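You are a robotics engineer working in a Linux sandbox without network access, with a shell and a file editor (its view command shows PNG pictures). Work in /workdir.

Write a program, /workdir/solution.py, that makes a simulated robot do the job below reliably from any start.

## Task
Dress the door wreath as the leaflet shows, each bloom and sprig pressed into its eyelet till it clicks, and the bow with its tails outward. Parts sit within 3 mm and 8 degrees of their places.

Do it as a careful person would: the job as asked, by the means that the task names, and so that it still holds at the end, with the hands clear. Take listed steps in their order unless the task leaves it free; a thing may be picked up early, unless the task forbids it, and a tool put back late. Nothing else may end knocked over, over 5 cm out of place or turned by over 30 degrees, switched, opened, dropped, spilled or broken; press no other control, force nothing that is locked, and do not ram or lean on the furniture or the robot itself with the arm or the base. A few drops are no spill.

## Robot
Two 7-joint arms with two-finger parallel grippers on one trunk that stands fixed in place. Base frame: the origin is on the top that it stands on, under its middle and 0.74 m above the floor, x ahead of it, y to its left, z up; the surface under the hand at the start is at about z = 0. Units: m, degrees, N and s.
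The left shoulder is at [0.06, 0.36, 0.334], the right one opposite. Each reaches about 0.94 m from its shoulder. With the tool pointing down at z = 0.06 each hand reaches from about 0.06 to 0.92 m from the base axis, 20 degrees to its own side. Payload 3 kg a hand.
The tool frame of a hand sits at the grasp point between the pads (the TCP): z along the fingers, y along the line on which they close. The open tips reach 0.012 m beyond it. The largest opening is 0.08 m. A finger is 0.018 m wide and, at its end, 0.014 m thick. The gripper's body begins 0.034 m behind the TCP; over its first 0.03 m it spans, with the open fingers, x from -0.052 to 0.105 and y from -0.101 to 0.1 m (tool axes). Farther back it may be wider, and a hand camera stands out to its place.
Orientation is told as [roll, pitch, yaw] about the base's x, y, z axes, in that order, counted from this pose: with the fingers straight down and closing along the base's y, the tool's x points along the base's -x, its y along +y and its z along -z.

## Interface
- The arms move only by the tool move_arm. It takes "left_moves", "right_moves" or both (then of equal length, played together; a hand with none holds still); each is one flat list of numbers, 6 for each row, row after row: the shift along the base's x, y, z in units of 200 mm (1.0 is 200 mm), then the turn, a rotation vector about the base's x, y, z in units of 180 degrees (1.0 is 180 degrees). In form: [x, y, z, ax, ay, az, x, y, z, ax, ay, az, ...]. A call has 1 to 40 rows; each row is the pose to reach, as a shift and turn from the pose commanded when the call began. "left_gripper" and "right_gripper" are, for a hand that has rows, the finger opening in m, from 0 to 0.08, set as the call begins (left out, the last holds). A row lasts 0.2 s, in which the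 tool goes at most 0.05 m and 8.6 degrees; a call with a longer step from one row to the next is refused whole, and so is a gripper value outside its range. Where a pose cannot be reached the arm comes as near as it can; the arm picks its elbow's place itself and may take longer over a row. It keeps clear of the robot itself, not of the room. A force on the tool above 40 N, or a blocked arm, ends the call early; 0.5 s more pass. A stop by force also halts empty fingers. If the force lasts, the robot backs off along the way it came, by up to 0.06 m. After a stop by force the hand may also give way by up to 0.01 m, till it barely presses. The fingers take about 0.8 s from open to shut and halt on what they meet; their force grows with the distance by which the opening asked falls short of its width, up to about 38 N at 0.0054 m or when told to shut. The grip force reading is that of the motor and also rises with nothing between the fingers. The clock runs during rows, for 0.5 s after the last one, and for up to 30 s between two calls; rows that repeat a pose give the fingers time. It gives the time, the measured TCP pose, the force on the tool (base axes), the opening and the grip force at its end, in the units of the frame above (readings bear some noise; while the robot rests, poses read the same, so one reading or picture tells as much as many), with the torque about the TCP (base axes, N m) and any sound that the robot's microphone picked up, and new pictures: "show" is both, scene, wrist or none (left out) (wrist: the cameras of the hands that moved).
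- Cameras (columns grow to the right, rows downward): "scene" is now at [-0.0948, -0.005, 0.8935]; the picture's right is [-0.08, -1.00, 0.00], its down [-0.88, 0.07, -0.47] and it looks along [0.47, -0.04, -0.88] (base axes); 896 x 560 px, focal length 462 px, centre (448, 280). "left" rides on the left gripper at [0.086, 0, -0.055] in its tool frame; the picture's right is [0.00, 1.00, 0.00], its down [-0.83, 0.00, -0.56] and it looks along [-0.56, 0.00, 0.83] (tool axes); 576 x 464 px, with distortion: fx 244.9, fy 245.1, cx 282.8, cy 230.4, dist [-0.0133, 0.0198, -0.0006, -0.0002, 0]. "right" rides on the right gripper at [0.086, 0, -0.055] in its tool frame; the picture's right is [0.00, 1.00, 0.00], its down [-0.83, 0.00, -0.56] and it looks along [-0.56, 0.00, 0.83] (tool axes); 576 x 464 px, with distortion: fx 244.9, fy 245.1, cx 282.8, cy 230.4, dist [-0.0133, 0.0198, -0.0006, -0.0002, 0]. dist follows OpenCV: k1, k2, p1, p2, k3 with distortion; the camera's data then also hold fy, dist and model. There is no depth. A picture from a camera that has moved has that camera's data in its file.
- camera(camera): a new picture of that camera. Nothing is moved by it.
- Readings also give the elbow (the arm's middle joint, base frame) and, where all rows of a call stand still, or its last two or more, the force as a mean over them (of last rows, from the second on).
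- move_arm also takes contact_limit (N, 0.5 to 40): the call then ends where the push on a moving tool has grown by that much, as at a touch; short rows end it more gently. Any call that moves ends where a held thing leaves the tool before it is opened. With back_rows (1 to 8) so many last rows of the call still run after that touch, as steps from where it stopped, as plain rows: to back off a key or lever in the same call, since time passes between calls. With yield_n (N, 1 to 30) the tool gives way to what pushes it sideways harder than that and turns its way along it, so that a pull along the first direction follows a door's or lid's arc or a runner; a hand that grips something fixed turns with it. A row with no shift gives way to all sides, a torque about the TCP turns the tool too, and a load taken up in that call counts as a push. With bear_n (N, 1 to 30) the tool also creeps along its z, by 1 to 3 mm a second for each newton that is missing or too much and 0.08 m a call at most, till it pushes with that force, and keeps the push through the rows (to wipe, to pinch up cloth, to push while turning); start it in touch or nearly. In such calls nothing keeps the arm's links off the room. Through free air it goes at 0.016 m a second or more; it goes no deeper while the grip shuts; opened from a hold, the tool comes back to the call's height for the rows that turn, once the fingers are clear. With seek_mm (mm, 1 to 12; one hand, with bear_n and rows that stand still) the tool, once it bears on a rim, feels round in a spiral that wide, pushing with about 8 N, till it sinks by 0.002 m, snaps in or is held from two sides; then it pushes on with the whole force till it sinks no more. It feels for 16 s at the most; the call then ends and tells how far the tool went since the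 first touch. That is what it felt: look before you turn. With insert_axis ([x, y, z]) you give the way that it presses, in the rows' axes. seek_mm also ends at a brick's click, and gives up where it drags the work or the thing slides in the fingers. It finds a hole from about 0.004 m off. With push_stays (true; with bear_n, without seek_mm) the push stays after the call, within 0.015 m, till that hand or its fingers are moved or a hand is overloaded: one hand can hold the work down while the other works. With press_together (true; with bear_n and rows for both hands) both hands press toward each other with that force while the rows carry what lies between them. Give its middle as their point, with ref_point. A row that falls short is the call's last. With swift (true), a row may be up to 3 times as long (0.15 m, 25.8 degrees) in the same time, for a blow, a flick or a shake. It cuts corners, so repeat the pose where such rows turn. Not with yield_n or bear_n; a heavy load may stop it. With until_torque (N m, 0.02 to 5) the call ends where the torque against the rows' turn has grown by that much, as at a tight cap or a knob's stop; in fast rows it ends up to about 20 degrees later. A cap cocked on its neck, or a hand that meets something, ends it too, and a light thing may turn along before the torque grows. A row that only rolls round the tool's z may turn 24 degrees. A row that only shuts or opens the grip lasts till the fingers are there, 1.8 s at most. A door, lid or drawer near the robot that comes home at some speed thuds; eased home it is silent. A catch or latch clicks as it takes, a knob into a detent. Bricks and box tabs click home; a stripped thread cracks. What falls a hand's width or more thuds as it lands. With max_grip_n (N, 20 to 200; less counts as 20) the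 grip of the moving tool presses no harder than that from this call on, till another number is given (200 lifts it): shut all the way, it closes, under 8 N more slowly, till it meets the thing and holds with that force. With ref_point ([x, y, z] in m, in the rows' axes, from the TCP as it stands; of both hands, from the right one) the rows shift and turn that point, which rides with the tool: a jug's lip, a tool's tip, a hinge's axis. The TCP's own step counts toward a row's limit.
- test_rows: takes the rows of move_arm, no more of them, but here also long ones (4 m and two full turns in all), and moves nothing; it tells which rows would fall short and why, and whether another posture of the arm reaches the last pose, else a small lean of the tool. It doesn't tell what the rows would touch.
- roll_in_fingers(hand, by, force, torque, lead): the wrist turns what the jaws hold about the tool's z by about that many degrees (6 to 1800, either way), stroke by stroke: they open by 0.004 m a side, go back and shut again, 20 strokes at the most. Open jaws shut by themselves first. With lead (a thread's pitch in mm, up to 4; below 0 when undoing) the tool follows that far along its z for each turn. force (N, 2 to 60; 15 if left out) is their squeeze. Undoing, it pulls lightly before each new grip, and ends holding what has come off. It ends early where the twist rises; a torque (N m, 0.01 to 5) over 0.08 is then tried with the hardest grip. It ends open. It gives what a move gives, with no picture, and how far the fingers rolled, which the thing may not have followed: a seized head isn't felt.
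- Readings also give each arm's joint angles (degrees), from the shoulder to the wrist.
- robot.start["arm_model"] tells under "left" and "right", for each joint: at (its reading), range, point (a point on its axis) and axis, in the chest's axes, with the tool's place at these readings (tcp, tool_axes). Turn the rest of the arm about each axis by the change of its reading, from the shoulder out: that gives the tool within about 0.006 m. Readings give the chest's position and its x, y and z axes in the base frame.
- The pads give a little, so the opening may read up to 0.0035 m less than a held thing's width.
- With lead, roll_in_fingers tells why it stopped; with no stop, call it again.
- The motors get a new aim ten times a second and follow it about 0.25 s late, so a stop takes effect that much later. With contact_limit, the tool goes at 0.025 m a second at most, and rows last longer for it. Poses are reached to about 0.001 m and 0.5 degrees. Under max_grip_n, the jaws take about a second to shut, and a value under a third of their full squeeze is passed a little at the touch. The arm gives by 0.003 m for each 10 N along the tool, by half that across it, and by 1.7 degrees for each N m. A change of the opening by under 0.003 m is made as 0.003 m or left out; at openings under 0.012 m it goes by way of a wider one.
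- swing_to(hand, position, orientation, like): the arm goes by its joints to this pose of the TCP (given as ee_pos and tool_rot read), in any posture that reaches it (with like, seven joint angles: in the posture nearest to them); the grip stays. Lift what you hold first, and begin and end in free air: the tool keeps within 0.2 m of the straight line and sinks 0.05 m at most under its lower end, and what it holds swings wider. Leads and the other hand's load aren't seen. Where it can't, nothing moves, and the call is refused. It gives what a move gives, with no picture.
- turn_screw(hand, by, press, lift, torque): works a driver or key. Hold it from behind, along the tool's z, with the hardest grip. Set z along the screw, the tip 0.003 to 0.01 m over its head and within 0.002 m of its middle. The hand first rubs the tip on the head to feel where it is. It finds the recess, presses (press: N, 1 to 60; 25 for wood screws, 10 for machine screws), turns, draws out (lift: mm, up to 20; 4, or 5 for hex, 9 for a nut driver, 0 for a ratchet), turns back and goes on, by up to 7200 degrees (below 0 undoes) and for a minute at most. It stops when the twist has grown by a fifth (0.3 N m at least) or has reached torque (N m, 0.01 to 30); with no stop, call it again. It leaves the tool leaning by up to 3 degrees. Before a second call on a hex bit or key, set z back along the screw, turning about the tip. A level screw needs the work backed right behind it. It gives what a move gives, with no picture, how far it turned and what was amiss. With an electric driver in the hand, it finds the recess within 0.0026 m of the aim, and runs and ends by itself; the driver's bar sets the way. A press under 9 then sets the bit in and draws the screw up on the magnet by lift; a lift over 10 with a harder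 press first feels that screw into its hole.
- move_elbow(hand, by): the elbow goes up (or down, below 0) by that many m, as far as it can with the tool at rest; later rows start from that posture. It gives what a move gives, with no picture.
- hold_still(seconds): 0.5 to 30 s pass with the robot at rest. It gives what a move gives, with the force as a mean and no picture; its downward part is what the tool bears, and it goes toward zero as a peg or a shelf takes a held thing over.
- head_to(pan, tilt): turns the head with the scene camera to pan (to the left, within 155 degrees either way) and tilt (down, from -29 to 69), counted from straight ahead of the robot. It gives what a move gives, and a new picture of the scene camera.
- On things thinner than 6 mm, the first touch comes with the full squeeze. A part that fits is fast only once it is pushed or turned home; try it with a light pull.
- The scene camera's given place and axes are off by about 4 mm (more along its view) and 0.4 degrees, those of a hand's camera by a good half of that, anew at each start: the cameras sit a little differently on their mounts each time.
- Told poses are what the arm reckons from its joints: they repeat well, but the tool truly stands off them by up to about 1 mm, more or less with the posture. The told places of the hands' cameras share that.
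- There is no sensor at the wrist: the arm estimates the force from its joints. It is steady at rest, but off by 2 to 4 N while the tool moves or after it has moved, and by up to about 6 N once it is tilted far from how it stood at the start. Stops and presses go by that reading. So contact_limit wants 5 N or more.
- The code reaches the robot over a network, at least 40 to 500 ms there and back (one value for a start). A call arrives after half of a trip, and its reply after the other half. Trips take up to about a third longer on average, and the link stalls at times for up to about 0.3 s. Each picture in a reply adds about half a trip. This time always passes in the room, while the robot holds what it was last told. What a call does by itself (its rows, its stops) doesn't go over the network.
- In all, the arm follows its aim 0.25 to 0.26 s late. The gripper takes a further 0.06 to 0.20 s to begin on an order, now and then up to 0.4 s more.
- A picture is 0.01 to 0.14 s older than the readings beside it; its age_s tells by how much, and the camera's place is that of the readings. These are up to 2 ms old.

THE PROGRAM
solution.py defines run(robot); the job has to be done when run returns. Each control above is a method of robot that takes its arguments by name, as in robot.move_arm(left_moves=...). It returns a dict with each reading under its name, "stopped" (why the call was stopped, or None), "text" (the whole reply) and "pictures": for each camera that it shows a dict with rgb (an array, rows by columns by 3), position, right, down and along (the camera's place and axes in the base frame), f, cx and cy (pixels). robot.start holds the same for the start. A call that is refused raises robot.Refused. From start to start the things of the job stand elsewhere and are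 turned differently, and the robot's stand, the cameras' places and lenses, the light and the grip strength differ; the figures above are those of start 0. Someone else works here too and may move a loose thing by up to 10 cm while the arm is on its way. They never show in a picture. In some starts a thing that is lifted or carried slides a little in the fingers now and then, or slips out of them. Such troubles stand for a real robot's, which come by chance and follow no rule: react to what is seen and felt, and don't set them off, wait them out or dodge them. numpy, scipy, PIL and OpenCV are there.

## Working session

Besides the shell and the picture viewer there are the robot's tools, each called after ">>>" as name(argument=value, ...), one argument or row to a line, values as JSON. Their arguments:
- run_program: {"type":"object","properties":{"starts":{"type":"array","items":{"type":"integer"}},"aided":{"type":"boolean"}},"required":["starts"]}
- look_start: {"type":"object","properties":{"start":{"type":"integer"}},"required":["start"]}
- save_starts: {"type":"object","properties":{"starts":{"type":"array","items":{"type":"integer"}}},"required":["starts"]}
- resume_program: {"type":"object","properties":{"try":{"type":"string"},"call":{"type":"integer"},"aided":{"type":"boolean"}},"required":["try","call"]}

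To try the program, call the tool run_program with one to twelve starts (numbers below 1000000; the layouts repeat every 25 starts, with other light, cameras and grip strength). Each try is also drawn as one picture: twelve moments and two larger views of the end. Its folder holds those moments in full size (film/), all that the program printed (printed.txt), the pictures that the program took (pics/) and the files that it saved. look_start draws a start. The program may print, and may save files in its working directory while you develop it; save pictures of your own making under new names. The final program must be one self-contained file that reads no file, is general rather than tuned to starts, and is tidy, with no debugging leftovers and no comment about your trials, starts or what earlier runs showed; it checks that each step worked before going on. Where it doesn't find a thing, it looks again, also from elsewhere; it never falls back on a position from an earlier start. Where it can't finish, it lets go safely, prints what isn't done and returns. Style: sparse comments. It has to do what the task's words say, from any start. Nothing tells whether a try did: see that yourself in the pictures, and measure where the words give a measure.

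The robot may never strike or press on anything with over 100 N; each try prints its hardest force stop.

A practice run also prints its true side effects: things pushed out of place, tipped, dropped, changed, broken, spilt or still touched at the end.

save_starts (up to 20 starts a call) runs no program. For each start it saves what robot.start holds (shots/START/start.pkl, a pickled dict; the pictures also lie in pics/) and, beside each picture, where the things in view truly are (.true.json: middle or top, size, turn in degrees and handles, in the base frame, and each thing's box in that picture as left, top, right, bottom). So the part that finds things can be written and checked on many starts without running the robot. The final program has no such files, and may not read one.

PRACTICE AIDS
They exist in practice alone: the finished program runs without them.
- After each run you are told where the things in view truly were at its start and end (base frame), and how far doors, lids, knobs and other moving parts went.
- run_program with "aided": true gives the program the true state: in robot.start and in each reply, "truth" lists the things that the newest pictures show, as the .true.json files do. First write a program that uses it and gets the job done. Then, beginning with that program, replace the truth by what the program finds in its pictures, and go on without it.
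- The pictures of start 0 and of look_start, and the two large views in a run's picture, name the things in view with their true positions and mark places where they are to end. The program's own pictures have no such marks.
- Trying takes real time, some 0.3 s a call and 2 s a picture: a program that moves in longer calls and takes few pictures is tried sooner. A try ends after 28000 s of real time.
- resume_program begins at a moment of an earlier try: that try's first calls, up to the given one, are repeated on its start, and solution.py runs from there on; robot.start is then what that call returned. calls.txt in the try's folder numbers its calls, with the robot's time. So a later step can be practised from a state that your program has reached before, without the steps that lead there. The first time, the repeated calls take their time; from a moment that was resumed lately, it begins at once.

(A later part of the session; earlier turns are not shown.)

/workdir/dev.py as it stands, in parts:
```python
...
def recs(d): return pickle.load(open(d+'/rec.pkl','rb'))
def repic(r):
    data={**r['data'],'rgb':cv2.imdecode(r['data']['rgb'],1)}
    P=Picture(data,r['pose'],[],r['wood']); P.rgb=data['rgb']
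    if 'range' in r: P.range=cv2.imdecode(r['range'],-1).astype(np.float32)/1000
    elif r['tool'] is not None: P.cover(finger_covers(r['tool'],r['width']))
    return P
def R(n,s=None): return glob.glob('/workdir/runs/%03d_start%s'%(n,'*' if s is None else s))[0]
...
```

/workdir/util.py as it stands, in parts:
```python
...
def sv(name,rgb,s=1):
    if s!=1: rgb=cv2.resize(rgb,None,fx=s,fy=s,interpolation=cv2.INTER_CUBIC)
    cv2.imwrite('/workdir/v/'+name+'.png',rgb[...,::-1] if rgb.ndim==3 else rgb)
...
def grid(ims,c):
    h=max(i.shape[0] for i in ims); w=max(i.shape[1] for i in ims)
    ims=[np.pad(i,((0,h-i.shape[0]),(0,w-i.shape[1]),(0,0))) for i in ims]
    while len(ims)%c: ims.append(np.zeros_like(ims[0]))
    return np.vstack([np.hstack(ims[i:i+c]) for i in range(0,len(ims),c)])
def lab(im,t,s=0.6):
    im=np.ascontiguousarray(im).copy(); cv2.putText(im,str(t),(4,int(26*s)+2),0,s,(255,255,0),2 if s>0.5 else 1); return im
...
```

>>> run_program(
  starts=[0,1,2,3,4,5,6,7,8,9,10,11],
  aided=true,
)

```text
start 0: the program ran to its end; ended at 1659 s after 828 calls; force stops 0; side effects: none; picture: runs/025_start0/film.png
truly, at the start (base frame, m): wreath ring middle [0.337, 0.011, 0.01], turned -91.0 degrees; leaf sprig middle [0.342, 0.468, 0.018], turned -111.0 degrees; wreath rose middle [0.259, -0.181, 0.027], turned -90.0 degrees; pompom flower middle [0.33, -0.325, 0.025], turned -90.0 degrees; wreath rose middle [0.259, 0.227, 0.027], turned -90.0 degrees; leaf sprig middle [0.403, 0.299, 0.025], turned -90.0 degrees; wreath rose middle [0.33, -0.253, 0.027], turned -90.0 degrees; pompom flower middle [0.259, 0.299, 0.025], turned -90.0 degrees; wreath rose middle [0.403, 0.371, 0.027], turned -90.0 degrees; leaf sprig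 middle [0.264, -0.423, 0.018], turned -143.0 degrees; wreath rose middle [0.161, 0.269, 0.021], turned 74.0 degrees; pompom flower middle [0.331, 0.227, 0.025], turned -90.0 degrees; wreath rose middle [0.186, -0.301, 0.021], turned 152.0 degrees; leaf sprig middle [0.402, -0.254, 0.025], turned -90.0 degrees; wreath rose middle [0.331, 0.299, 0.027], turned -90.0 degrees; pompom flower middle [0.176, -0.225, 0.019], turned 13.0 degrees
truly, at the end (base frame, m): wreath ring middle [0.336, 0.011, 0.01], turned -90.0 degrees; leaf sprig middle [0.222, -0.051, 0.027], turned -13.0 degrees; wreath rose middle [0.256, 0.1, 0.029], turned 45.0 degrees; pompom flower middle [0.432, -0.05, 0.027], turned -127.0 degrees; wreath rose middle [0.4, -0.077, 0.029], turned 112.0 degrees; leaf sprig middle [0.369, -0.104, 0.027], turned 0.0 degrees; wreath rose middle [0.401, 0.097, 0.029], turned 121.0 degrees; pompom flower middle [0.288, 0.127, 0.027], turned 109.0 degrees; wreath rose middle [0.439, -0.01, 0.029], turned 66.0 degrees; leaf sprig middle [0.371, 0.125, 0.027], turned -62.0 degrees; wreath rose middle [0.161, 0.269, 0.021], turned 74.0 degrees; pompom flower middle [0.433, 0.071, 0.027], turned -49.0 degrees; wreath rose middle [0.186, -0.301, 0.021], turned 152.0 degrees; leaf sprig middle [0.223, 0.075, 0.027], turned -57.0 degrees; wreath rose middle [0.329, 0.125, 0.029], turned 143.0 degrees; pompom flower middle [0.286, -0.104, 0.027], turned -53.0 degrees
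Setback: the left arm was stopped on its way
Setback: the sprig is out of reach
Setback: the red rose is not where it was seen
Setback: the left arm was stopped on its way
Setback: no red rose in sight
Setback: the red rose is not where it was seen
Setback: no red rose in sight
Setback: the red rose is not where it was seen
Setback: no red rose in sight
Setback: the red rose is not where it was seen
Setback: no red rose in sight
Setback: the pink rose is not where it was seen
Setback: the right arm was stopped on its way
Setback: the pink rose is not where it was seen
Setback: no pink rose in sight
Setback: the pink rose is not where it was seen
Setback: no pink rose in sight
Setback: the pink rose is not where it was seen
Setback: no pink rose in sight
Setback: the pink rose is not where it was seen
Setback: no pink rose in sight
Not done: 1 x red rose
Not done: 1 x pink rose

start 1: the program ran to its end; ended at 693 s after 391 calls; force stops 0; side effects: none; picture: runs/025_start1/film.png
truly, at the start (base frame, m): wreath ring middle [0.353, -0.166, 0.01], turned -90.0 degrees; leaf sprig middle [0.334, 0.182, 0.025], turned -86.0 degrees; wreath rose middle [0.257, -0.378, 0.027], turned -90.0 degrees; pompom flower middle [0.329, -0.522, 0.025], turned -90.0 degrees; wreath rose middle [0.271, 0.033, 0.027], turned -86.0 degrees; leaf sprig middle [0.41, 0.114, 0.025], turned -86.0 degrees; wreath rose middle [0.329, -0.45, 0.027], turned -90.0 degrees; pompom flower middle [0.18, 0.16, 0.019], turned 38.0 degrees; wreath rose middle [0.406, 0.186, 0.027], turned -86.0 degrees; leaf sprig middle [0.329, -0.378, 0.025], turned -90.0 degrees; wreath rose middle [0.135, 0.071, 0.021], turned -49.0 degrees; pompom flower middle [0.343, 0.038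, 0.025], turned -86.0 degrees; wreath rose middle [0.257, -0.522, 0.027], turned -90.0 degrees; leaf sprig middle [0.436, -0.556, 0.024], turned 17.0 degrees; wreath rose middle [0.339, 0.11, 0.027], turned -86.0 degrees; wreath rose middle [0.401, -0.378, 0.027], turned -90.0 degrees
truly, at the end (base frame, m): wreath ring middle [0.357, -0.167, 0.01], turned -90.0 degrees; leaf sprig middle [0.389, -0.281, 0.027], turned -112.0 degrees; wreath rose middle [0.46, -0.148, 0.029], turned 177.0 degrees; pompom flower middle [0.454, -0.107, 0.027], turned -94.0 degrees; wreath rose middle [0.348, -0.281, 0.029], turned -70.0 degrees; leaf sprig middle [0.242, -0.229, 0.027], turned 1.0 degrees; wreath rose middle [0.421, -0.254, 0.029], turned -1.0 degrees; pompom flower middle [0.453, -0.228, 0.027], turned 127.0 degrees; wreath rose middle [0.275, -0.255, 0.029], turned -155.0 degrees; leaf sprig middle [0.243, -0.104, 0.027], turned 116.0 degrees; wreath rose middle [0.276, -0.078, 0.029], turned -61.0 degrees; pompom flower middle [0.306, -0.282, 0.027], turned -10.0 degrees; wreath rose middle [0.349, -0.053, 0.029], turned 22.0 degrees; leaf sprig middle [0.391, -0.053, 0.027], turned -88.0 degrees; wreath rose middle [0.422, -0.081, 0.029], turned -51.0 degrees; pompom flower middle [0.308, -0.052, 0.027], turned -17.0 degrees

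start 2: the program ran to its end; ended at 1163 s after 659 calls; force stops 0; side effects: none; picture: runs/025_start2/film.png
truly, at the start (base frame, m): wreath ring middle [0.295, -0.179, 0.01], turned -90.0 degrees; leaf sprig middle [0.331, 0.159, 0.025], turned -89.0 degrees; wreath rose middle [0.263, -0.387, 0.027], turned -90.0 degrees; pompom flower middle [0.334, -0.532, 0.025], turned -90.0 degrees; wreath rose middle [0.26, 0.014, 0.027], turned -89.0 degrees; leaf sprig middle [0.404, 0.087, 0.025], turned -89.0 degrees; wreath rose middle [0.335, -0.46, 0.027], turned -90.0 degrees; pompom flower middle [0.15, 0.073, 0.019], turned -135.0 degrees; wreath rose middle [0.403, 0.159, 0.027], turned -89.0 degrees; leaf sprig middle [0.335, -0.388, 0.025], turned -90.0 degrees; wreath rose middle [0.184, 0.151, 0.021], turned -82.0 degrees; pompom flower middle [0.332, 0.015, 0.025], turned -89.0 degrees; wreath rose middle [0.262, -0.531, 0.027], turned -90.0 degrees; leaf sprig middle [0.407, -0.46, 0.025], turned -90.0 degrees; wreath rose middle [0.332, 0.087, 0.027], turned -89.0 degrees; wreath rose middle [0.407, -0.388, 0.027], turned -90.0 degrees
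truly, at the end (base frame, m): wreath ring middle [0.294, -0.18, 0.01], turned -90.0 degrees; leaf sprig middle [0.181, -0.117, 0.027], turned 6.0 degrees; wreath rose middle [0.397, -0.201, 0.029], turned 59.0 degrees; pompom flower middle [0.244, -0.295, 0.027], turned -64.0 degrees; wreath rose middle [0.358, -0.267, 0.029], turned 81.0 degrees; leaf sprig middle [0.327, -0.295, 0.027], turned 121.0 degrees; wreath rose middle [0.359, -0.094, 0.029], turned -40.0 degrees; pompom flower middle [0.391, -0.121, 0.027], turned 132.0 degrees; wreath rose middle [0.212, -0.268, 0.029], turned 9.0 degrees; leaf sprig middle [0.328, -0.066, 0.027], turned -150.0 degrees; wreath rose middle [0.213, -0.091, 0.029], turned -36.0 degrees; pompom flower middle [0.39, -0.242, 0.027], turned -17.0 degrees; wreath rose middle [0.287, -0.066, 0.029], turned -173.0 degrees; leaf sprig middle [0.18, -0.243, 0.027], turned 55.0 degrees; wreath rose middle [0.285, -0.294, 0.029], turned -61.0 degrees; pompom flower middle [0.245, -0.065, 0.027], turned -176.0 degrees
Setback: the pompom is not where it was seen
Setback: the ring is not where it was
Setback: the right arm was stopped on its way
Setback: the pompom is not in the fingers
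Setback: the ring is not where it was

start 3: the program ran to its end; ended at 970 s after 531 calls; force stops 0; side effects: none; picture: runs/025_start3/film.png
truly, at the start (base frame, m): wreath ring middle [0.34, -0.082, 0.01], turned -95.0 degrees; leaf sprig middle [0.329, 0.272, 0.025], turned -90.0 degrees; wreath rose middle [0.262, -0.285, 0.027], turned -92.0 degrees; pompom flower middle [0.328, -0.432, 0.025], turned -92.0 degrees; wreath rose middle [0.257, 0.128, 0.027], turned -90.0 degrees; leaf sprig middle [0.401, 0.2, 0.025], turned -90.0 degrees; wreath rose middle [0.331, -0.36, 0.027], turned -92.0 degrees; pompom flower middle [0.105, 0.223, 0.019], turned 51.0 degrees; wreath rose middle [0.401, 0.272, 0.027], turned -90.0 degrees; leaf sprig middle [0.334, -0.288, 0.025], turned -92.0 degrees; wreath rose middle [0.257, 0.272, 0.027], turned -90.0 degrees; pompom flower middle [0.329, 0.128, 0.025], turned -90.0 degrees; leaf sprig middle [0.403, -0.363, 0.025], turned -92.0 degrees; wreath rose middle [0.329, 0.2, 0.027], turned -90.0 degrees; pompom flower middle [0.259, -0.357, 0.025], turned -92.0 degrees; wreath rose middle [0.406, -0.291, 0.027], turned -92.0 degrees
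truly, at the end (base frame, m): wreath ring middle [0.339, -0.084, 0.01], turned -95.0 degrees; leaf sprig middle [0.362, -0.201, 0.027], turned 100.0 degrees; wreath rose middle [0.25, -0.164, 0.029], turned 24.0 degrees; pompom flower middle [0.441, -0.033, 0.027], turned 113.0 degrees; wreath rose middle [0.395, -0.176, 0.029], turned 13.0 degrees; leaf sprig middle [0.232, -0.01, 0.027], turned -57.0 degrees; wreath rose middle [0.32, -0.196, 0.029], turned 42.0 degrees; pompom flower middle [0.43, -0.153, 0.027], turned -105.0 degrees; wreath rose middle [0.44, -0.113, 0.029], turned -115.0 degrees; leaf sprig middle [0.22, -0.135, 0.027], turned -14.0 degrees; wreath rose middle [0.267, 0.012, 0.029], turned -166.0 degrees; pompom flower middle [0.301, 0.036, 0.027], turned 44.0 degrees; wreath rose middle [0.412, -0.004, 0.029], turned 44.0 degrees; leaf sprig middle [0.383, 0.027, 0.027], turned -174.0 degrees; wreath rose middle [0.342, 0.031, 0.029], turned -150.0 degrees; pompom flower middle [0.279, -0.194, 0.027], turned -134.0 degrees
Setback: the pompom has turned in the fingers
Setback: the pompom does not go in

start 4: the program ran to its end; ended at 981 s after 536 calls; force stops 0; side effects: none; picture: runs/025_start4/film.png
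truly, at the start (base frame, m): wreath ring middle [0.31, 0.03, 0.01], turned 88.0 degrees; leaf sprig middle [0.329, 0.372, 0.025], turned -90.0 degrees; wreath rose middle [0.264, -0.175, 0.027], turned -92.0 degrees; pompom flower middle [0.332, -0.321, 0.025], turned -92.0 degrees; wreath rose middle [0.257, 0.228, 0.027], turned -90.0 degrees; leaf sprig middle [0.401, 0.3, 0.025], turned -90.0 degrees; wreath rose middle [0.334, -0.249, 0.027], turned -92.0 degrees; pompom flower middle [0.199, 0.304, 0.014], turned 100.0 degrees; wreath rose middle [0.401, 0.372, 0.027], turned -90.0 degrees; leaf sprig middle [0.336, -0.177, 0.025], turned -92.0 degrees; wreath rose middle [0.257, 0.372, 0.027], turned -90.0 degrees; pompom flower middle [0.329, 0.228, 0.025], turned -90.0 degrees; wreath rose middle [0.184, -0.278, 0.021], turned 26.0 degrees; leaf sprig middle [0.406, -0.251, 0.025], turned -92.0 degrees; wreath rose middle [0.329, 0.3, 0.027], turned -90.0 degrees; pompom flower middle [0.193, -0.202, 0.019], turned -123.0 degrees
truly, at the end (base frame, m): wreath ring middle [0.311, 0.03, 0.01], turned 88.0 degrees; leaf sprig middle [0.282, 0.145, 0.027], turned -76.0 degrees; wreath rose middle [0.395, 0.116, 0.029], turned 111.0 degrees; pompom flower middle [0.332, -0.321, 0.025], turned -92.0 degrees; wreath rose middle [0.315, -0.084, 0.029], turned -90.0 degrees; leaf sprig middle [0.427, 0.089, 0.027], turned -122.0 degrees; wreath rose middle [0.323, 0.144, 0.029], turned -90.0 degrees; pompom flower middle [0.199, 0.304, 0.014], turned 100.0 degrees; wreath rose middle [0.207, 0.014, 0.029], turned 95.0 degrees; leaf sprig middle [0.274, -0.083, 0.027], turned 160.0 degrees; wreath rose middle [0.209, 0.053, 0.029], turned -6.0 degrees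; pompom flower middle [0.329, 0.228, 0.025], turned -90.0 degrees; wreath rose middle [0.184, -0.278, 0.021], turned 26.0 degrees; leaf sprig middle [0.423, -0.037, 0.027], turned -106.0 degrees; wreath rose middle [0.25, 0.119, 0.029], turned 32.0 degrees; pompom flower middle [0.365, 0.143, 0.027], turned -21.0 degrees
Setback: the sprig is not in the fingers
Setback: the pompom is not in the fingers
Setback: the pompom is not where it was seen
Setback: the pompom is not where it was seen
Setback: the pompom is not where it was seen
Setback: the pompom is not where it was seen
Setback: the pompom is not where it was seen
Setback: the pompom is not where it was seen
Setback: the pink rose is not where it was seen
Setback: no pink rose in sight
Setback: the pink rose is not where it was seen
Setback: no pink rose in sight
Setback: the pink rose is not where it was seen
Setback: no pink rose in sight
Setback: the pink rose is not where it was seen
Setback: no pink rose in sight
Not done: 3 x pompom
Not done: 1 x pink rose

start 5: the program ran to its end; ended at 3064 s after 1465 calls; force stops 0; side effects: none; picture: runs/025_start5/film.png
truly, at the start (base frame, m): wreath ring middle [0.309, -0.23, 0.01], turned -92.0 degrees; leaf sprig middle [0.279, 0.127, 0.025], turned -88.0 degrees; pompom flower middle [0.282, -0.585, 0.025], turned -89.0 degrees; wreath rose middle [0.212, -0.019, 0.027], turned -88.0 degrees; leaf sprig middle [0.416, -0.055, 0.013], turned 158.0 degrees; wreath rose middle [0.28, -0.513, 0.027], turned -89.0 degrees; pompom flower middle [0.061, 0.07, 0.019], turned -105.0 degrees; wreath rose middle [0.351, 0.13, 0.027], turned -88.0 degrees; leaf sprig middle [0.344, -0.637, 0.013], turned 174.0 degrees; wreath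 rose middle [0.207, 0.125, 0.027], turned -88.0 degrees; pompom flower middle [0.284, -0.017, 0.025], turned -88.0 degrees; leaf sprig middle [0.352, -0.512, 0.025], turned -89.0 degrees; wreath rose middle [0.282, 0.055, 0.027], turned -88.0 degrees; wreath rose middle [0.35, -0.44, 0.027], turned -89.0 degrees; wreath bow middle [0.416, 0.06, 0.021], turned -88.0 degrees; door wreath leaflet middle [0.586, -0.174, 0.133], turned -91.0 degrees
truly, at the end (base frame, m): wreath ring middle [0.312, -0.233, 0.01], turned -92.0 degrees; leaf sprig middle [0.2, -0.167, 0.027], turned 38.0 degrees; wreath rose middle [0.234, -0.142, 0.029], turned -67.0 degrees; pompom flower middle [0.282, -0.585, 0.025], turned -89.0 degrees; wreath rose middle [0.379, -0.149, 0.029], turned 165.0 degrees; leaf sprig middle [0.415, -0.056, 0.013], turned 160.0 degrees; wreath rose middle [0.3, -0.347, 0.029], turned 88.0 degrees; pompom flower middle [0.061, 0.07, 0.019], turned -105.0 degrees; wreath rose middle [0.227, -0.319, 0.029], turned 25.0 degrees; leaf sprig middle [0.341, -0.349, 0.027], turned 122.0 degrees; wreath rose middle [0.414, -0.256, 0.029], turned 110.0 degrees; pompom flower middle [0.377, 0.089, 0.037], turned -145.0 degrees; wreath rose middle [0.373, -0.323, 0.029], turned 40.0 degrees; leaf sprig middle [0.349, -0.12, 0.027], turned 100.0 degrees; wreath rose middle [0.308, -0.119, 0.029], turned -61.0 degrees; pompom flower middle [0.128, -0.49, 0.019], turned 87.0 degrees
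Setback: the sprig is out of reach
Setback: the sprig did not click
Setback: the sprig is out of reach
Setback: no sprig in sight
Setback: no sprig in sight
Setback: no clear way for the right arm
Setback: the sprig is out of reach
Setback: the sprig is out of reach
Setback: the sprig is out of reach
Setback: the pompom is not where it was seen
Setback: the pompom is not in the fingers
Setback: the pompom is not where it was seen
Setback: the pompom is not where it was seen
Setback: the pompom is not where it was seen
Setback: the pompom is not where it was seen
Setback: the pompom has turned in the fingers
Setback: the pink rose does not go in
Setback: the left hand touched something beside the pink rose
Setback: the pink rose does not go in
Setback: the pink rose does not go in
Setback: the pink rose does not go in
Setback: the pink rose does not go in
Setback: the pink rose does not go in
Setback: the pink rose does not go in
Not done: 1 x sprig
Not done: 4 x pompom

start 6: the program ran to its end; ended at 1091 s after 528 calls; force stops 0; side effects: none; picture: runs/025_start6/film.png
truly, at the start (base frame, m): wreath ring middle [0.356, -0.176, 0.01], turned -97.0 degrees; leaf sprig middle [0.329, 0.172, 0.025], turned -90.0 degrees; wreath rose middle [0.271, -0.381, 0.027], turned -93.0 degrees; pompom flower middle [0.336, -0.528, 0.025], turned -93.0 degrees; wreath rose middle [0.257, 0.028, 0.027], turned -90.0 degrees; leaf sprig middle [0.401, 0.1, 0.025], turned -90.0 degrees; wreath rose middle [0.339, -0.457, 0.027], turned -93.0 degrees; pompom flower middle [0.089, 0.059, 0.019], turned -118.0 degrees; wreath rose middle [0.401, 0.172, 0.027], turned -90.0 degrees; leaf sprig middle [0.343, -0.385, 0.025], turned -93.0 degrees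; wreath rose middle [0.208, 0.169, 0.021], turned -179.0 degrees; pompom flower middle [0.329, 0.028, 0.025], turned -90.0 degrees; leaf sprig middle [0.411, -0.46, 0.025], turned -93.0 degrees; wreath rose middle [0.329, 0.1, 0.027], turned -90.0 degrees; wreath rose middle [0.415, -0.388, 0.027], turned -93.0 degrees; wreath bow middle [0.519, 0.162, 0.02], turned -116.0 degrees
truly, at the end (base frame, m): wreath ring middle [0.357, -0.179, 0.01], turned -96.0 degrees; leaf sprig middle [0.377, -0.296, 0.027], turned -142.0 degrees; wreath rose middle [0.457, -0.21, 0.029], turned 117.0 degrees; pompom flower middle [0.459, -0.129, 0.027], turned -90.0 degrees; wreath rose middle [0.336, -0.291, 0.029], turned 0.0 degrees; leaf sprig middle [0.402, -0.069, 0.027], turned 169.0 degrees; wreath rose middle [0.411, -0.273, 0.029], turned 102.0 degrees; pompom flower middle [0.32, -0.059, 0.027], turned -65.0 degrees; wreath rose middle [0.266, -0.258, 0.029], turned 85.0 degrees; leaf sprig middle [0.25, -0.104, 0.027], turned -110.0 degrees; wreath rose middle [0.286, -0.082, 0.029], turned 56.0 degrees; pompom flower middle [0.295, -0.288, 0.027], turned -137.0 degrees; wreath rose middle [0.361, -0.065, 0.029], turned 99.0 degrees; leaf sprig middle [0.237, -0.229, 0.027], turned -61.0 degrees; wreath rose middle [0.43, -0.1, 0.029], turned -55.0 degrees; pompom flower middle [0.446, -0.25, 0.027], turned 119.0 degrees
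Setback: the bow does not go in
Setback: no clear way for the right arm
Setback: no clear way for the right arm
Setback: no clear way for the right arm
Setback: no clear way for the right arm
Setback: no clear way for the right arm
Setback: no clear way for the right arm
Setback: the right hand touched something beside the sprig
Not done: 1 x bow

start 7: the program ran to its end; ended at 710 s after 394 calls; force stops 0; side effects: none; picture: runs/025_start7/film.png
truly, at the start (base frame, m): wreath ring middle [0.362, -0.18, 0.01], turned -86.0 degrees; leaf sprig middle [0.336, 0.179, 0.025], turned -88.0 degrees; wreath rose middle [0.257, -0.378, 0.027], turned -90.0 degrees; pompom flower middle [0.329, -0.522, 0.025], turned -90.0 degrees; wreath rose middle [0.27, 0.032, 0.027], turned -88.0 degrees; leaf sprig middle [0.411, 0.11, 0.025], turned -88.0 degrees; wreath rose middle [0.329, -0.45, 0.027], turned -90.0 degrees; pompom flower middle [0.148, 0.075, 0.019], turned 64.0 degrees; wreath rose middle [0.408, 0.182, 0.027], turned -88.0 degrees; leaf sprig middle [0.329, -0.378, 0.025], turned -90.0 degrees; wreath rose middle [0.147, 0.141, 0.021], turned 90.0 degrees; pompom flower middle [0.342, 0.035, 0.025], turned -88.0 degrees; leaf sprig middle [0.401, -0.45, 0.025], turned -90.0 degrees; wreath rose middle [0.339, 0.107, 0.027], turned -88.0 degrees; wreath rose middle [0.401, -0.378, 0.027], turned -90.0 degrees; wreath bow middle [0.473, 0.112, 0.021], turned -88.0 degrees
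truly, at the end (base frame, m): wreath ring middle [0.358, -0.189, 0.01], turned -87.0 degrees; leaf sprig middle [0.241, -0.133, 0.027], turned -174.0 degrees; wreath rose middle [0.282, -0.282, 0.029], turned -120.0 degrees; pompom flower middle [0.458, -0.243, 0.027], turned 70.0 degrees; wreath rose middle [0.343, -0.075, 0.029], turned 69.0 degrees; leaf sprig middle [0.398, -0.301, 0.027], turned 44.0 degrees; wreath rose middle [0.417, -0.098, 0.029], turned -77.0 degrees; pompom flower middle [0.451, -0.122, 0.027], turned 161.0 degrees; wreath rose middle [0.46, -0.163, 0.029], turned 104.0 degrees; leaf sprig middle [0.248, -0.258, 0.027], turned -168.0 degrees; wreath rose middle [0.272, -0.105, 0.029], turned 174.0 degrees; pompom flower middle [0.316, -0.307, 0.027], turned -134.0 degrees; wreath rose middle [0.428, -0.271, 0.029], turned 63.0 degrees; leaf sprig middle [0.384, -0.073, 0.027], turned -123.0 degrees; wreath rose middle [0.357, -0.303, 0.029], turned -173.0 degrees; pompom flower middle [0.302, -0.077, 0.027], turned -31.0 degrees

start 8: the program ran to its end; ended at 668 s after 384 calls; force stops 0; side effects: none; picture: runs/025_start8/film.png
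truly, at the start (base frame, m): wreath ring middle [0.362, -0.172, 0.01], turned -90.0 degrees; leaf sprig middle [0.339, 0.187, 0.025], turned -89.0 degrees; wreath rose middle [0.257, -0.378, 0.027], turned -90.0 degrees; pompom flower middle [0.329, -0.522, 0.025], turned -90.0 degrees; wreath rose middle [0.269, 0.042, 0.027], turned -89.0 degrees; leaf sprig middle [0.412, 0.116, 0.025], turned -89.0 degrees; wreath rose middle [0.329, -0.45, 0.027], turned -90.0 degrees; pompom flower middle [0.17, 0.059, 0.019], turned -14.0 degrees; wreath rose middle [0.411, 0.188, 0.027], turned -89.0 degrees; leaf sprig middle [0.329, -0.378, 0.025], turned -90.0 degrees; wreath rose middle [0.092, 0.098, 0.021], turned 86.0 degrees; pompom flower middle [0.341, 0.043, 0.025], turned -89.0 degrees; wreath rose middle [0.257, -0.522, 0.027], turned -90.0 degrees; leaf sprig middle [0.401, -0.45, 0.025], turned -90.0 degrees; wreath rose middle [0.34, 0.115, 0.027], turned -89.0 degrees; wreath rose middle [0.401, -0.378, 0.027], turned -90.0 degrees
truly, at the end (base frame, m): wreath ring middle [0.361, -0.172, 0.01], turned -91.0 degrees; leaf sprig middle [0.392, -0.286, 0.027], turned 84.0 degrees; wreath rose middle [0.465, -0.154, 0.029], turned 140.0 degrees; pompom flower middle [0.457, -0.234, 0.027], turned -48.0 degrees; wreath rose middle [0.351, -0.285, 0.029], turned -2.0 degrees; leaf sprig middle [0.249, -0.106, 0.027], turned 120.0 degrees; wreath rose middle [0.424, -0.26, 0.029], turned 110.0 degrees; pompom flower middle [0.309, -0.286, 0.027], turned -103.0 degrees; wreath rose middle [0.278, -0.258, 0.029], turned -136.0 degrees; leaf sprig middle [0.397, -0.058, 0.027], turned 38.0 degrees; wreath rose middle [0.282, -0.082, 0.029], turned 39.0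 degrees; pompom flower middle [0.459, -0.113, 0.027], turned -61.0 degrees; wreath rose middle [0.355, -0.057, 0.029], turned -161.0 degrees; leaf sprig middle [0.246, -0.232, 0.027], turned 143.0 degrees; wreath rose middle [0.427, -0.086, 0.029], turned -41.0 degrees; pompom flower middle [0.314, -0.055, 0.027], turned -7.0 degrees

start 9: the program ran to its end; ended at 2750 s after 1497 calls; force stops 0; side effects: none; picture: runs/025_start9/film.png
truly, at the start (base frame, m): wreath ring middle [0.35, 0.011, 0.01], turned -90.0 degrees; leaf sprig middle [0.348, 0.412, 0.013], turned -14.0 degrees; wreath rose middle [0.257, -0.178, 0.027], turned -90.0 degrees; pompom flower middle [0.329, -0.322, 0.025], turned -90.0 degrees; wreath rose middle [0.254, 0.227, 0.027], turned -93.0 degrees; leaf sprig middle [0.401, 0.291, 0.025], turned -93.0 degrees; wreath rose middle [0.329, -0.25, 0.027], turned -90.0 degrees; pompom flower middle [0.18, 0.331, 0.014], turned -109.0 degrees; wreath rose middle [0.404, 0.363, 0.027], turned -93.0 degrees; leaf sprig middle [0.329, -0.178, 0.025], turned -90.0 degrees; wreath rose middle [0.261, 0.37, 0.027], turned -93.0 degrees; pompom flower middle [0.325, 0.223, 0.025], turned -93.0 degrees; wreath rose middle [0.257, -0.322, 0.027], turned -90.0 degrees; leaf sprig middle [0.401, -0.25, 0.025], turned -90.0 degrees; wreath rose middle [0.329, 0.295, 0.027], turned -93.0 degrees; pompom flower middle [0.183, -0.23, 0.019], turned 140.0 degrees
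truly, at the end (base frame, m): wreath ring middle [0.348, 0.009, 0.01], turned -91.0 degrees; leaf sprig middle [0.233, -0.052, 0.027], turned 43.0 degrees; wreath rose middle [0.268, 0.098, 0.029], turned 157.0 degrees; pompom flower middle [0.3, 0.125, 0.027], turned -71.0 degrees; wreath rose middle [0.341, 0.123, 0.029], turned 121.0 degrees; leaf sprig middle [0.383, 0.123, 0.027], turned 71.0 degrees; wreath rose middle [0.338, -0.105, 0.029], turned -33.0 degrees; pompom flower middle [0.18, 0.331, 0.014], turned -109.0 degrees; wreath rose middle [0.451, 0.027, 0.029], turned -104.0 degrees; leaf sprig middle [0.235, 0.073, 0.027], turned -2.0 degrees; wreath rose middle [0.451, -0.012, 0.029], turned 156.0 degrees; pompom flower middle [0.443, -0.053, 0.032], turned -46.0 degrees; wreath rose middle [0.414, 0.095, 0.029], turned 49.0 degrees; leaf sprig middle [0.38, -0.106, 0.027], turned 34.0 degrees; wreath rose middle [0.395, 0.525, 0.016], turned -62.0 degrees; pompom flower middle [0.297, -0.106, 0.027], turned 91.0 degrees
Setback: the pompom is out of reach
Setback: the left arm was stopped on its way
Setback: the ring is not where it was
Setback: the pompom is not in the fingers
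Setback: the pompom does not go in
Setback: the pompom does not go in
Setback: the pompom did not click
Setback: the pompom is not where it was seen
Setback: the ring is not where it was
Setback: the pink rose does not go in
Setback: the left arm was stopped on its way
Setback: the pink rose does not go in
Setback: the pink rose does not go in
Setback: the pink rose is not in the fingers
Setback: the pink rose is not in the fingers
Setback: the left arm was stopped on its way
Not done: 2 x pompom
Not done: 1 x pink rose

start 10: the program ran to its end; ended at 665 s after 391 calls; force stops 0; side effects: none; picture: runs/025_start10/film.png
truly, at the start (base frame, m): wreath ring middle [0.313, -0.17, 0.01], turned -93.0 degrees; leaf sprig middle [0.329, 0.172, 0.025], turned -90.0 degrees; wreath rose middle [0.257, -0.378, 0.027], turned -90.0 degrees; pompom flower middle [0.329, -0.522, 0.025], turned -90.0 degrees; wreath rose middle [0.257, 0.028, 0.027], turned -90.0 degrees; leaf sprig middle [0.401, 0.1, 0.025], turned -90.0 degrees; wreath rose middle [0.329, -0.45, 0.027], turned -90.0 degrees; pompom flower middle [0.177, 0.054, 0.019], turned 63.0 degrees; wreath rose middle [0.401, 0.172, 0.027], turned -90.0 degrees; leaf sprig middle [0.329, -0.378, 0.025], turned -90.0 degrees; wreath rose middle [0.067, 0.149, 0.021], turned 136.0 degrees; pompom flower middle [0.329, 0.028, 0.025], turned -90.0 degrees; wreath rose middle [0.257, -0.522, 0.027], turned -90.0 degrees; leaf sprig middle [0.431, -0.569, 0.013], turned 17.0 degrees; wreath rose middle [0.329, 0.1, 0.027], turned -90.0 degrees; wreath rose middle [0.401, -0.378, 0.027], turned -90.0 degrees
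truly, at the end (base frame, m): wreath ring middle [0.313, -0.175, 0.01], turned -94.0 degrees; leaf sprig middle [0.203, -0.104, 0.027], turned 11.0 degrees; wreath rose middle [0.417, -0.163, 0.029], turned -156.0 degrees; pompom flower middle [0.271, -0.057, 0.027], turned 24.0 degrees; wreath rose middle [0.371, -0.266, 0.029], turned -126.0 degrees; leaf sprig middle [0.194, -0.23, 0.027], turned 141.0 degrees; wreath rose middle [0.312, -0.061, 0.029], turned -110.0 degrees; pompom flower middle [0.413, -0.121, 0.027], turned 141.0 degrees; wreath rose middle [0.225, -0.257, 0.029], turned 5.0 degrees; leaf sprig middle [0.354, -0.063, 0.027], turned -125.0 degrees; wreath rose middle [0.238, -0.081, 0.029], turned -135.0 degrees; pompom flower middle [0.255, -0.286, 0.027], turned 18.0 degrees; wreath rose middle [0.383, -0.093, 0.029], turned -16.0 degrees; leaf sprig middle [0.338, -0.291, 0.027], turned -85.0 degrees; wreath rose middle [0.296, -0.288, 0.029], turned -27.0 degrees; pompom flower middle [0.405, -0.242, 0.027], turned -26.0 degrees

start 11: the program ran to its end; ended at 1964 s after 1066 calls; force stops 1, the hardest at 40 N; side effects: none; picture: runs/025_start11/film.png
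truly, at the start (base frame, m): wreath ring middle [0.326, -0.225, 0.01], turned -90.0 degrees; leaf sprig middle [0.279, 0.122, 0.025], turned -90.0 degrees; pompom flower middle [0.291, -0.58, 0.025], turned -88.0 degrees; wreath rose middle [0.207, -0.022, 0.027], turned -90.0 degrees; leaf sprig middle [0.215, 0.22, 0.018], turned -169.0 degrees; wreath rose middle [0.288, -0.508, 0.027], turned -88.0 degrees; pompom flower middle [0.089, 0.046, 0.019], turned 176.0 degrees; wreath rose middle [0.351, 0.122, 0.027], turned -90.0 degrees; leaf sprig middle [0.286, -0.436, 0.025], turned -88.0 degrees; wreath rose middle [0.089, 0.12, 0.021], turned -150.0 degrees; pompom flower middle [0.279, -0.022, 0.025], turned -90.0 degrees; leaf sprig middle [0.36, -0.506, 0.025], turned -88.0 degrees; wreath rose middle [0.279, 0.05, 0.027], turned -90.0 degrees; wreath rose middle [0.358, -0.434, 0.027], turned -88.0 degrees; wreath bow middle [0.481, 0.108, 0.024], turned -57.0 degrees; bloom and sprig board middle [0.324, -0.507, 0.009], turned -88.0 degrees
truly, at the end (base frame, m): wreath ring middle [0.331, -0.225, 0.01], turned -90.0 degrees; leaf sprig middle [0.364, -0.111, 0.027], turned 97.0 degrees; wreath rose middle [0.434, -0.244, 0.029], turned 82.0 degrees; pompom flower middle [0.428, -0.285, 0.027], turned -73.0 degrees; wreath rose middle [0.396, -0.312, 0.029], turned -130.0 degrees; leaf sprig middle [0.218, -0.289, 0.027], turned -24.0 degrees; wreath rose middle [0.322, -0.111, 0.029], turned 45.0 degrees; pompom flower middle [0.089, 0.046, 0.019], turned 176.0 degrees; wreath rose middle [0.434, -0.205, 0.029], turned 101.0 degrees; leaf sprig middle [0.217, -0.164, 0.027], turned -99.0 degrees; wreath rose middle [0.251, -0.315, 0.029],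 turned 162.0 degrees; pompom flower middle [0.427, -0.164, 0.027], turned 135.0 degrees; wreath rose middle [0.395, -0.138, 0.029], turned 50.0 degrees; leaf sprig middle [0.365, -0.34, 0.027], turned 79.0 degrees; wreath rose middle [0.324, -0.339, 0.029], turned -60.0 degrees; pompom flower middle [0.281, -0.111, 0.027], turned 2.0 degrees
Setback: the sprig does not go in
Setback: no clear way for the right arm
Setback: the sprig does not go in
Setback: the right arm was stopped on its way
Setback: the sprig is not in the fingers
Setback: the red rose is not in the fingers
Setback: the right arm was stopped on its way
Setback: the red rose is not where it was seen
Setback: the pompom is not where it was seen
Setback: no clear way for the left arm
Setback: the pompom is not where it was seen
Setback: no clear way for the left arm
Setback: the pompom is not where it was seen
Setback: no clear way for the left arm
Setback: the pompom is not where it was seen
Setback: the pompom is not where it was seen
Setback: the pompom is not where it was seen
Not done: 1 x pompom
```

```bash
cd /workdir; cat > S <<'E'
#!/bin/bash
for d in $(ls -d /workdir/runs/$(printf %03d $1)_start* | sort -V); do echo "== ${d##*/} $(grep -c ===== $d/dev.txt) seated; seeks $(grep -c "go {'seek" $d/dev.txt); downs $(grep -c 'set_down (' $d/dev.txt); refused $(grep -c REFUSED $d/dev.txt); $(grep END $d/dev.txt)"; grep "Setback\|Error\|left the tool\|thud" $d/dev.txt | cut -c1-130 | head -${2:-8}; done
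E
chmod +x S; ./S 25
```

```text
== 025_start0 15 seated; seeks 1; downs 5; refused 3; END t 1658.6 calls 828
   #61 ! swing_to ['heard: thud', 'stopped (left hand): the held thing left the tool; the commanded pose is now the measured one']
#61 t140 set_down: Setback the left arm was stopped on its way
#76 t174 plan_grip: Setback the sprig is out of reach
#258 t532 fit_next: Setback the red rose is not where it was seen
   #294 ! swing_to ['stopped (left hand): the held thing left the tool; the commanded pose is now the measured one']
#294 t598 enter: Setback the left arm was stopped on its way
#347 t696 fit_next: Setback no red rose in sight
#387 t774 fit_next: Setback the red rose is not where it was seen
== 025_start1 17 seated; seeks 2; downs 0; refused 5; END t 693.4 calls 391
== 025_start2 17 seated; seeks 0; downs 8; refused 7; END t 1162.6 calls 659
#220 t381 measure: Setback the pompom is not where it was seen
#295 t515 enter: Setback the ring is not where it was
   #299 ! swing_to ['stopped (right hand): the held thing left the tool; the commanded pose is now the measured one']
#299 t524 set_down: Setback the right arm was stopped on its way
   #410 ! move_arm ['stopped in row 4 (right hand): the held thing left the tool; the commanded pose is now the measured one']
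#415 t737 set_down: Setback the pompom is not in the fingers
#534 t956 enter: Setback the ring is not where it was
== 025_start3 17 seated; seeks 1; downs 6; refused 1; END t 969.8 calls 531
#227 t411 enter: Setback the pompom has turned in the fingers
#376 t699 fit_next: Setback the pompom does not go in
== 025_start4 13 seated; seeks 2; downs 0; refused 1; END t 981.2 calls 536
   #63 ! move_arm ['stopped in row 4 (right hand): the held thing left the tool; the commanded pose is now the measured one']
#63 t132 fit_next: Setback the sprig is not in the fingers
#273 t462 fit_next: Setback the pompom is not in the fingers
#290 t499 measure: Setback the pompom is not where it was seen
#302 t521 measure: Setback the pompom is not where it was seen
#315 t546 measure: Setback the pompom is not where it was seen
#326 t568 measure: Setback the pompom is not where it was seen
#337 t591 measure: Setback the pompom is not where it was seen
== 025_start5 12 seated; seeks 1; downs 37; refused 9; END t 3064.2 calls 1465
#83 t192 plan_grip: Setback the sprig is out of reach
#150 t325 press: Setback the sprig did not click
#228 t490 plan_grip: Setback the sprig is out of reach
#235 t503 fit_next: Setback no sprig in sight
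#260 t567 fit_next: Setback no sprig in sight
#288 t633 survey: Setback no clear way for the right arm
#325 t728 plan_grip: Setback the sprig is out of reach
#339 t762 plan_grip: Setback the sprig is out of reach
== 025_start6 16 seated; seeks 1; downs 6; refused 8; END t 1090.8 calls 528
#126 t273 fit_next: Setback the bow does not go in
#148 t325 set_down: Setback no clear way for the right arm
#149 t333 set_down: Setback no clear way for the right arm
#150 t340 set_down: Setback no clear way for the right arm
#151 t348 set_down: Setback no clear way for the right arm
#152 t356 set_down: Setback no clear way for the right arm
#153 t364 set_down: Setback no clear way for the right arm
#160 t386 fit_next: Setback the right hand touched something beside the sprig
== 025_start7 17 seated; seeks 3; downs 0; refused 3; END t 709.8 calls 394
== 025_start8 17 seated; seeks 2; downs 0; refused 4; END t 667.5 calls 384
== 025_start9 14 seated; seeks 1; downs 48; refused 3; END t 2749.7 calls 1497
#266 t458 plan_grip: Setback the pompom is out of reach
   #344 ! swing_to ['stopped (left hand): the held thing left the tool; the commanded pose is now the measured one']
#344 t597 set_down: Setback the left arm was stopped on its way
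#405 t718 enter: Setback the ring is not where it was
   #433 ! move_arm ['stopped in row 4 (left hand): the held thing left the tool; the commanded pose is now the measured one']
#433 t768 fit_next: Setback the pompom is not in the fingers
#538 t960 fit_next: Setback the pompom does not go in
#643 t1154 fit_next: Setback the pompom does not go in
== 025_start10 17 seated; seeks 3; downs 0; refused 7; END t 664.9 calls 391
== 025_start11 16 seated; seeks 5; downs 19; refused 17; END t 1964.4 calls 1066
#180 t344 fit_next: Setback the sprig does not go in
#187 t353 fit_next: Setback no clear way for the right arm
#345 t632 fit_next: Setback the sprig does not go in
   #412 ! swing_to ['stops so far: 1, the hardest at 40 N', 'stopped (right hand): the held thing left the tool; the commanded pos
#412 t758 set_down: Setback the right arm was stopped on its way
   #484 ! move_arm ['stops so far: 1, the hardest at 40 N', 'stopped in row 4 (right hand): the held thing left the tool; the comm
#484 t899 set_down: Setback the sprig is not in the fingers
   #661 ! move_arm ['stops so far: 1, the hardest at 40 N', 'stopped in row 5 (right hand): the held thing left the tool; the comm
```

```bash
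cd /workdir; grep -h FINAL runs/025_start{1,7}/dev.txt | cut -c1-330; ./L 25 0 | awk '/^#25[0-9] /,/^#296 /' | head -30; echo; ./L 25 4 | awk '/^#26[0-9] /,/^#316 /' | head -30
```

```text
FINAL 17 1:spr z27 t0 2:spr z27 t0 3:ros z29 t0 4:ros z29 t1 5:flo z27 t1 6:flo z27 t0 7:ros z29 t1 8:ros z29 t0 9:spr z27 t0 10:spr z27 t0 11:ros z29 t0 12:ros z29 t1 13:flo z27 t0 14:flo z27 t0 16:ros z29 t0
FINAL 17 1:spr z27 t0 2:spr z27 t0 3:ros z29 t0 4:ros z29 t0 5:flo z27 t0 6:flo z27 t1 7:ros z29 t0 8:ros z29 t0 9:spr z27 t0 10:spr z27 t0 11:ros z29 t0 12:ros z29 t0 13:flo z27 t0 14:flo z27 t0 16:ros z29 t0
#251 t520 enter (0.5s) True seat 10 depth 2.9 cost 2.0 slant 15
      go {'contact_limit': 26} ok True off [0.  0.3 7.3] F [-4.8 -5.7 18.8] snap
#256 t528 check_ring (0.0s) n 4 seat 10 moved [ 0.2 -0.1]
#256 t528 press (0.1s) seat 10 sprig ==========
#258 t532 fit_next: Setback the red rose is not where it was seen
#264 t540 survey (3.0s) ring [327.1  10.4] 179.5 pin[ 188 -302] pin[164 272] pom[ 178 -222] n=11
#264 t540 plan_grip (0.9s) left lean -10 slant 10 cost 1.5 q [ 53  30   3 113   2  26 -21]
#268 t554 measure (0.0s) red rose tilt 0 at [ 403 -182   31] fits [0.94] pic 87
#270 t556 measure (0.1s) red rose tilt 0 at [ 403 -182   31] fits [0.95 0.94] pic 88
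#274 t563 feel (0.0s) tilt 0 tip moved [-0.  -0.3  0.2] core [-0.  -0.3  0.2] turn 0.1 fit 0.94 w 34.0 pic 89
#276 t568 feel (0.1s) tilt 0 tip moved [ 0.  -0.2 -0. ] core [-0.  -0.1 -0. ] turn 0.3 fit 0.94 w 34.0 pic 90
#276 t568 check_ring (0.0s) n 4 seat 3 moved [-0.5 -0.4]
#277 t569 feel (0.0s) tilt 0 tip moved [-0.   0.1  0. ] core [-0.  -0.1  0. ] turn 0.4 fit 0.93 w 34.0 pic 91
#277 t569 check_ring (0.0s) n 4 seat 3 moved [-0.1  0. ]
      go {'contact_limit': 7} ok False off [ 0.2 -0.2  2.4] F [ 0.7 -1.4  0.5] 
#279 t572 enter (0.2s) True seat 3 depth 2.1 cost 1.3 slant 10
      go {'contact_limit': 26} ok False off [ 0.3 -0.2  6.5] F [ 1.2 -0.1  1.8] snap
#284 t579 check_ring (0.0s) n 3 seat 3 moved [ 0.6 -0.4]
#284 t579 press (0.1s) seat 3 red rose ==========
#284 t579 plan_grip (0.7s) left lean -10 slant 10 cost 1.9 q [ -8  -4   8 170  10   3 -10]
#287 t587 measure (0.0s) red rose tilt 0 /0 err [ 1.2  0.2 -0.4] at [404 371  31] fits [0.94] pic 93
#289 t589 measure (0.0s) red rose tilt 0 /0 err [ 0.9  0.4 -0.5] at [403 371  31] fits [0.94 0.94] pic 94
#293 t595 feel (0.1s) tilt 0 /0 err [ 0.9  0.3 -0. ] tip moved [-0.1 -0.4  0.1] core [-0.  -0.4  0.1] turn 0.1 fit 0.93 w 35.0 pic 95
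   #294 ! swing_to ['stopped (left hand): the held thing left the tool; the commanded pose is now the measured one']
#294 t598 enter: Setback the left arm was stopped on its way
#302 t609 survey (3.0s) ring [327.    9.7] 179.6 pin[ 188 -302] pin[164 272] pom[ 178 -222] n=10
#307 t624 measure (0.4s) red rose tilt 64 /74 err [ 0.9  0.6 -0.2] at [390 304  35] fits [0.91 0.92] pic 100
#307 t624 plan_grip (0.5s) left lean -25 slant 40 cost 3.7 q [ 13   3 -18 153  44  54  34]
#311 t637 measure (0.6s) red rose tilt 71 /74 err [ 0.8 -0.  -0. ] at [390 304  35] fits [0.9  0.92 0.89] pic 101
#313 t639 measure (0.7s) red rose tilt 73 /74 err [ 0.8 -0.1 -0.1] at [390 304  35] fits [0.89 0.91 0.89 0.89] pic 102

#263 t446 measure (0.4s) pompom tilt 50 /49 err [-3.5  0.6 -1.2] at [200 302  17] fits [0.77 0.76] pic 82
#263 t446 plan_grip (0.7s) right lean 25 slant 25 cost 6.9 q [ 35  49  43 101 -10  37 -87]
#266 t452 measure (0.7s) pompom tilt 40 /49 err [ 0.2 -0.3  1.1] at [195 303  20] fits [0.77 0.74 0.7 ] pic 83
#266 t452 plan_grip (0.5s) right lean -45 slant 8 cost 9.4 q [ 35  51  47  99 -42  44 -80]
#269 t457 measure (1.0s) pompom tilt 40 /49 err [ 0.2 -0.2  1.1] at [195 303  20] fits [0.77 0.73 0.7  0.61] pic 84
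#271 t459 measure (1.1s) pompom tilt 44 /49 err [ 0.8 -0.5  2.1] at [195 303  20] fits [0.77 0.72 0.71 0.61 0.7 ] pic 85
   #272 ! move_arm ["right hand out of reach, approached as far as the arm can: row 2 (row 2: the arm would meet the robot's body; short by 0.003 m and 2.0 degrees)"]
#273 t462 fit_next: Setback the pompom is not in the fingers
#283 t480 survey (4.5s) ring [321.3  29.1] -1.6 pin[ 182 -284] pom[202 302] n=7
#288 t492 measure (0.4s) pompom tilt 41 /49 err [-0.2  0.8 -0.9] at [194 304  18] fits [0.53 0.81] pic 90
#288 t492 plan_grip (0.5s) right lean -50 slant 16 cost 11.3 q [ 37  46  41 105 -31  30 -79]
#290 t499 measure: Setback the pompom is not where it was seen
#297 t508 survey (3.1s) ring [321.3  29.1] -1.6 pin[ 182 -284] pom[228 184] n=7
#302 t521 measure: Setback the pompom is not where it was seen
#310 t534 survey (3.4s) ring [321.3  29.1] -1.6 pin[ 182 -284] pom[228 184] n=7
#315 t546 measure: Setback the pompom is not where it was seen
#321 t555 survey (3.0s) ring [321.3  29.1] -1.6 pin[ 182 -284] pom[228 184] n=7
#326 t568 measure: Setback the pompom is not where it was seen
#332 t577 survey (3.3s) ring [321.3  29.1] -1.6 pin[ 182 -284] pom[228 184] n=7
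#337 t591 measure: Setback the pompom is not where it was seen
#343 t600 survey (3.1s) ring [321.3  29.1] -1.6 pin[ 182 -284] pom[228 184] n=7
#349 t614 measure: Setback the pompom is not where it was seen
#357 t631 measure (0.5s) pink rose tilt 0 /0 err [-0.  -0.2 -0.5] at [ 184 -278   25] fits [0.95 0.91] pic 118
#357 t631 plan_grip (0.7s) left lean -20 slant 20 cost 2.5 q [ 36  42  41 109 -13  31 -66]
#359 t635 measure: Setback the pink rose is not where it was seen
#368 t649 survey (4.3s) ring [321.3  29.1] -1.6 pom[228 182] n=6
#368 t649 plan_grip (1.0s) left lean -10 slant 10 cost 1.6 q [  61   40    3   91    6   55 -135]
#371 t660 measure (0.0s) pink rose tilt 0 /0 err [-0.5  0.4 -0.5] at [ 333 -248   31] fits [0.94] pic 123
#373 t662 measure (0.1s) pink rose tilt 0 /0 err [-0.5  0.3 -0.5] at [ 333 -248   31] fits [0.94 0.93] pic 124
#377 t668 feel (0.1s) tilt 1 /1 err [-0.9  0.1 -0.2] tip moved [-0.  -0.7  0.1] core [-0.  -0.9  0.1] turn 0.6 fit 0.92 w 34.3 pic 125
```

```bash
cd /workdir && cat >> dev.py <<'E'
def masked(r,w=420):
    p=repic(r); im=p.rgb.copy(); im[p.range<8]=im[p.range<8]*.5+np.array([0,0,110]); return cv2.resize(im,(w,int(w*im.shape[0]/im.shape[1])),interpolation=cv2.INTER_AREA)
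def at(rs,n): return [i for i,r in enumerate(rs) if r['n']==n]
E
cat > t.py <<'E'
from dev import *
ims=[]
for s,ns in ((0,(258,387)),(4,(290,359,302)),(2,(220,))):
    rs=recs(R(25,s))
    for n in ns: i=at(rs,n)[0]; ims.append(lab(masked(rs[i]),'%d #%d %d'%(s,n,i)))
sv('a',grid(ims,3))
E
python t.py; ./L 25 0 | grep -m1 survey; ./L 25 2 | awk '/^#21[0-9] /,/^#230 /' | head
```

```text
#7 t11 survey (3.0s) ring [329.3   3.4] 179.0 red[164 270] pin[ 188 -302] spr[340 464] spr[ 260 -418] pom[ 178 -222] n=17
#216 t375 measure (0.5s) pompom tilt 0 /0 err [ 1.7 -0.2 -0.6] at [151  72  24] fits [0.79 0.81] pic 69
#216 t375 plan_grip (0.9s) right lean -10 slant 10 cost 1.4 q [  19   16   52  146   -8   26 -100]
#218 t380 measure (0.7s) pompom tilt 0 /0 err [ 1.9 -0.1 -0.5] at [151  73  25] fits [0.79 0.81 0.77] pic 70
#220 t381 measure: Setback the pompom is not where it was seen
#226 t391 survey (3.0s) ring [ 285.6 -179.9] 179.4 pom[186  40] pom[ 174 -518] n=8
#231 t404 measure (0.6s) pompom tilt 0 /0 err [ 0.8 -0.8 -0.4] at [ 170 -525   25] fits [0.84 0.8 ] pic 76
#231 t404 plan_grip (1.1s) right lean -10 slant 10 cost 2.1 q [  -8   13  -57  155 -154  -29  -21]
#235 t413 measure (0.8s) pompom tilt 0 /0 err [ 0.7 -0.9 -0.3] at [ 170 -525   25] fits [0.83 0.81 0.81] pic 77
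#237 t415 measure (1.1s) pompom tilt 0 /0 err [ 0.6 -1.  -0.2] at [ 170 -526   25] fits [0.83 0.81 0.81 0.78] pic 78
#241 t422 feel (0.1s) tilt 2 /1 err [ 0.7 -1.  -0. ] tip moved [-0.1 -0.6 -0.4] core [-0.   0.  -0.4] turn 1.3 fit 0.74 w 35.9 pic 79
```

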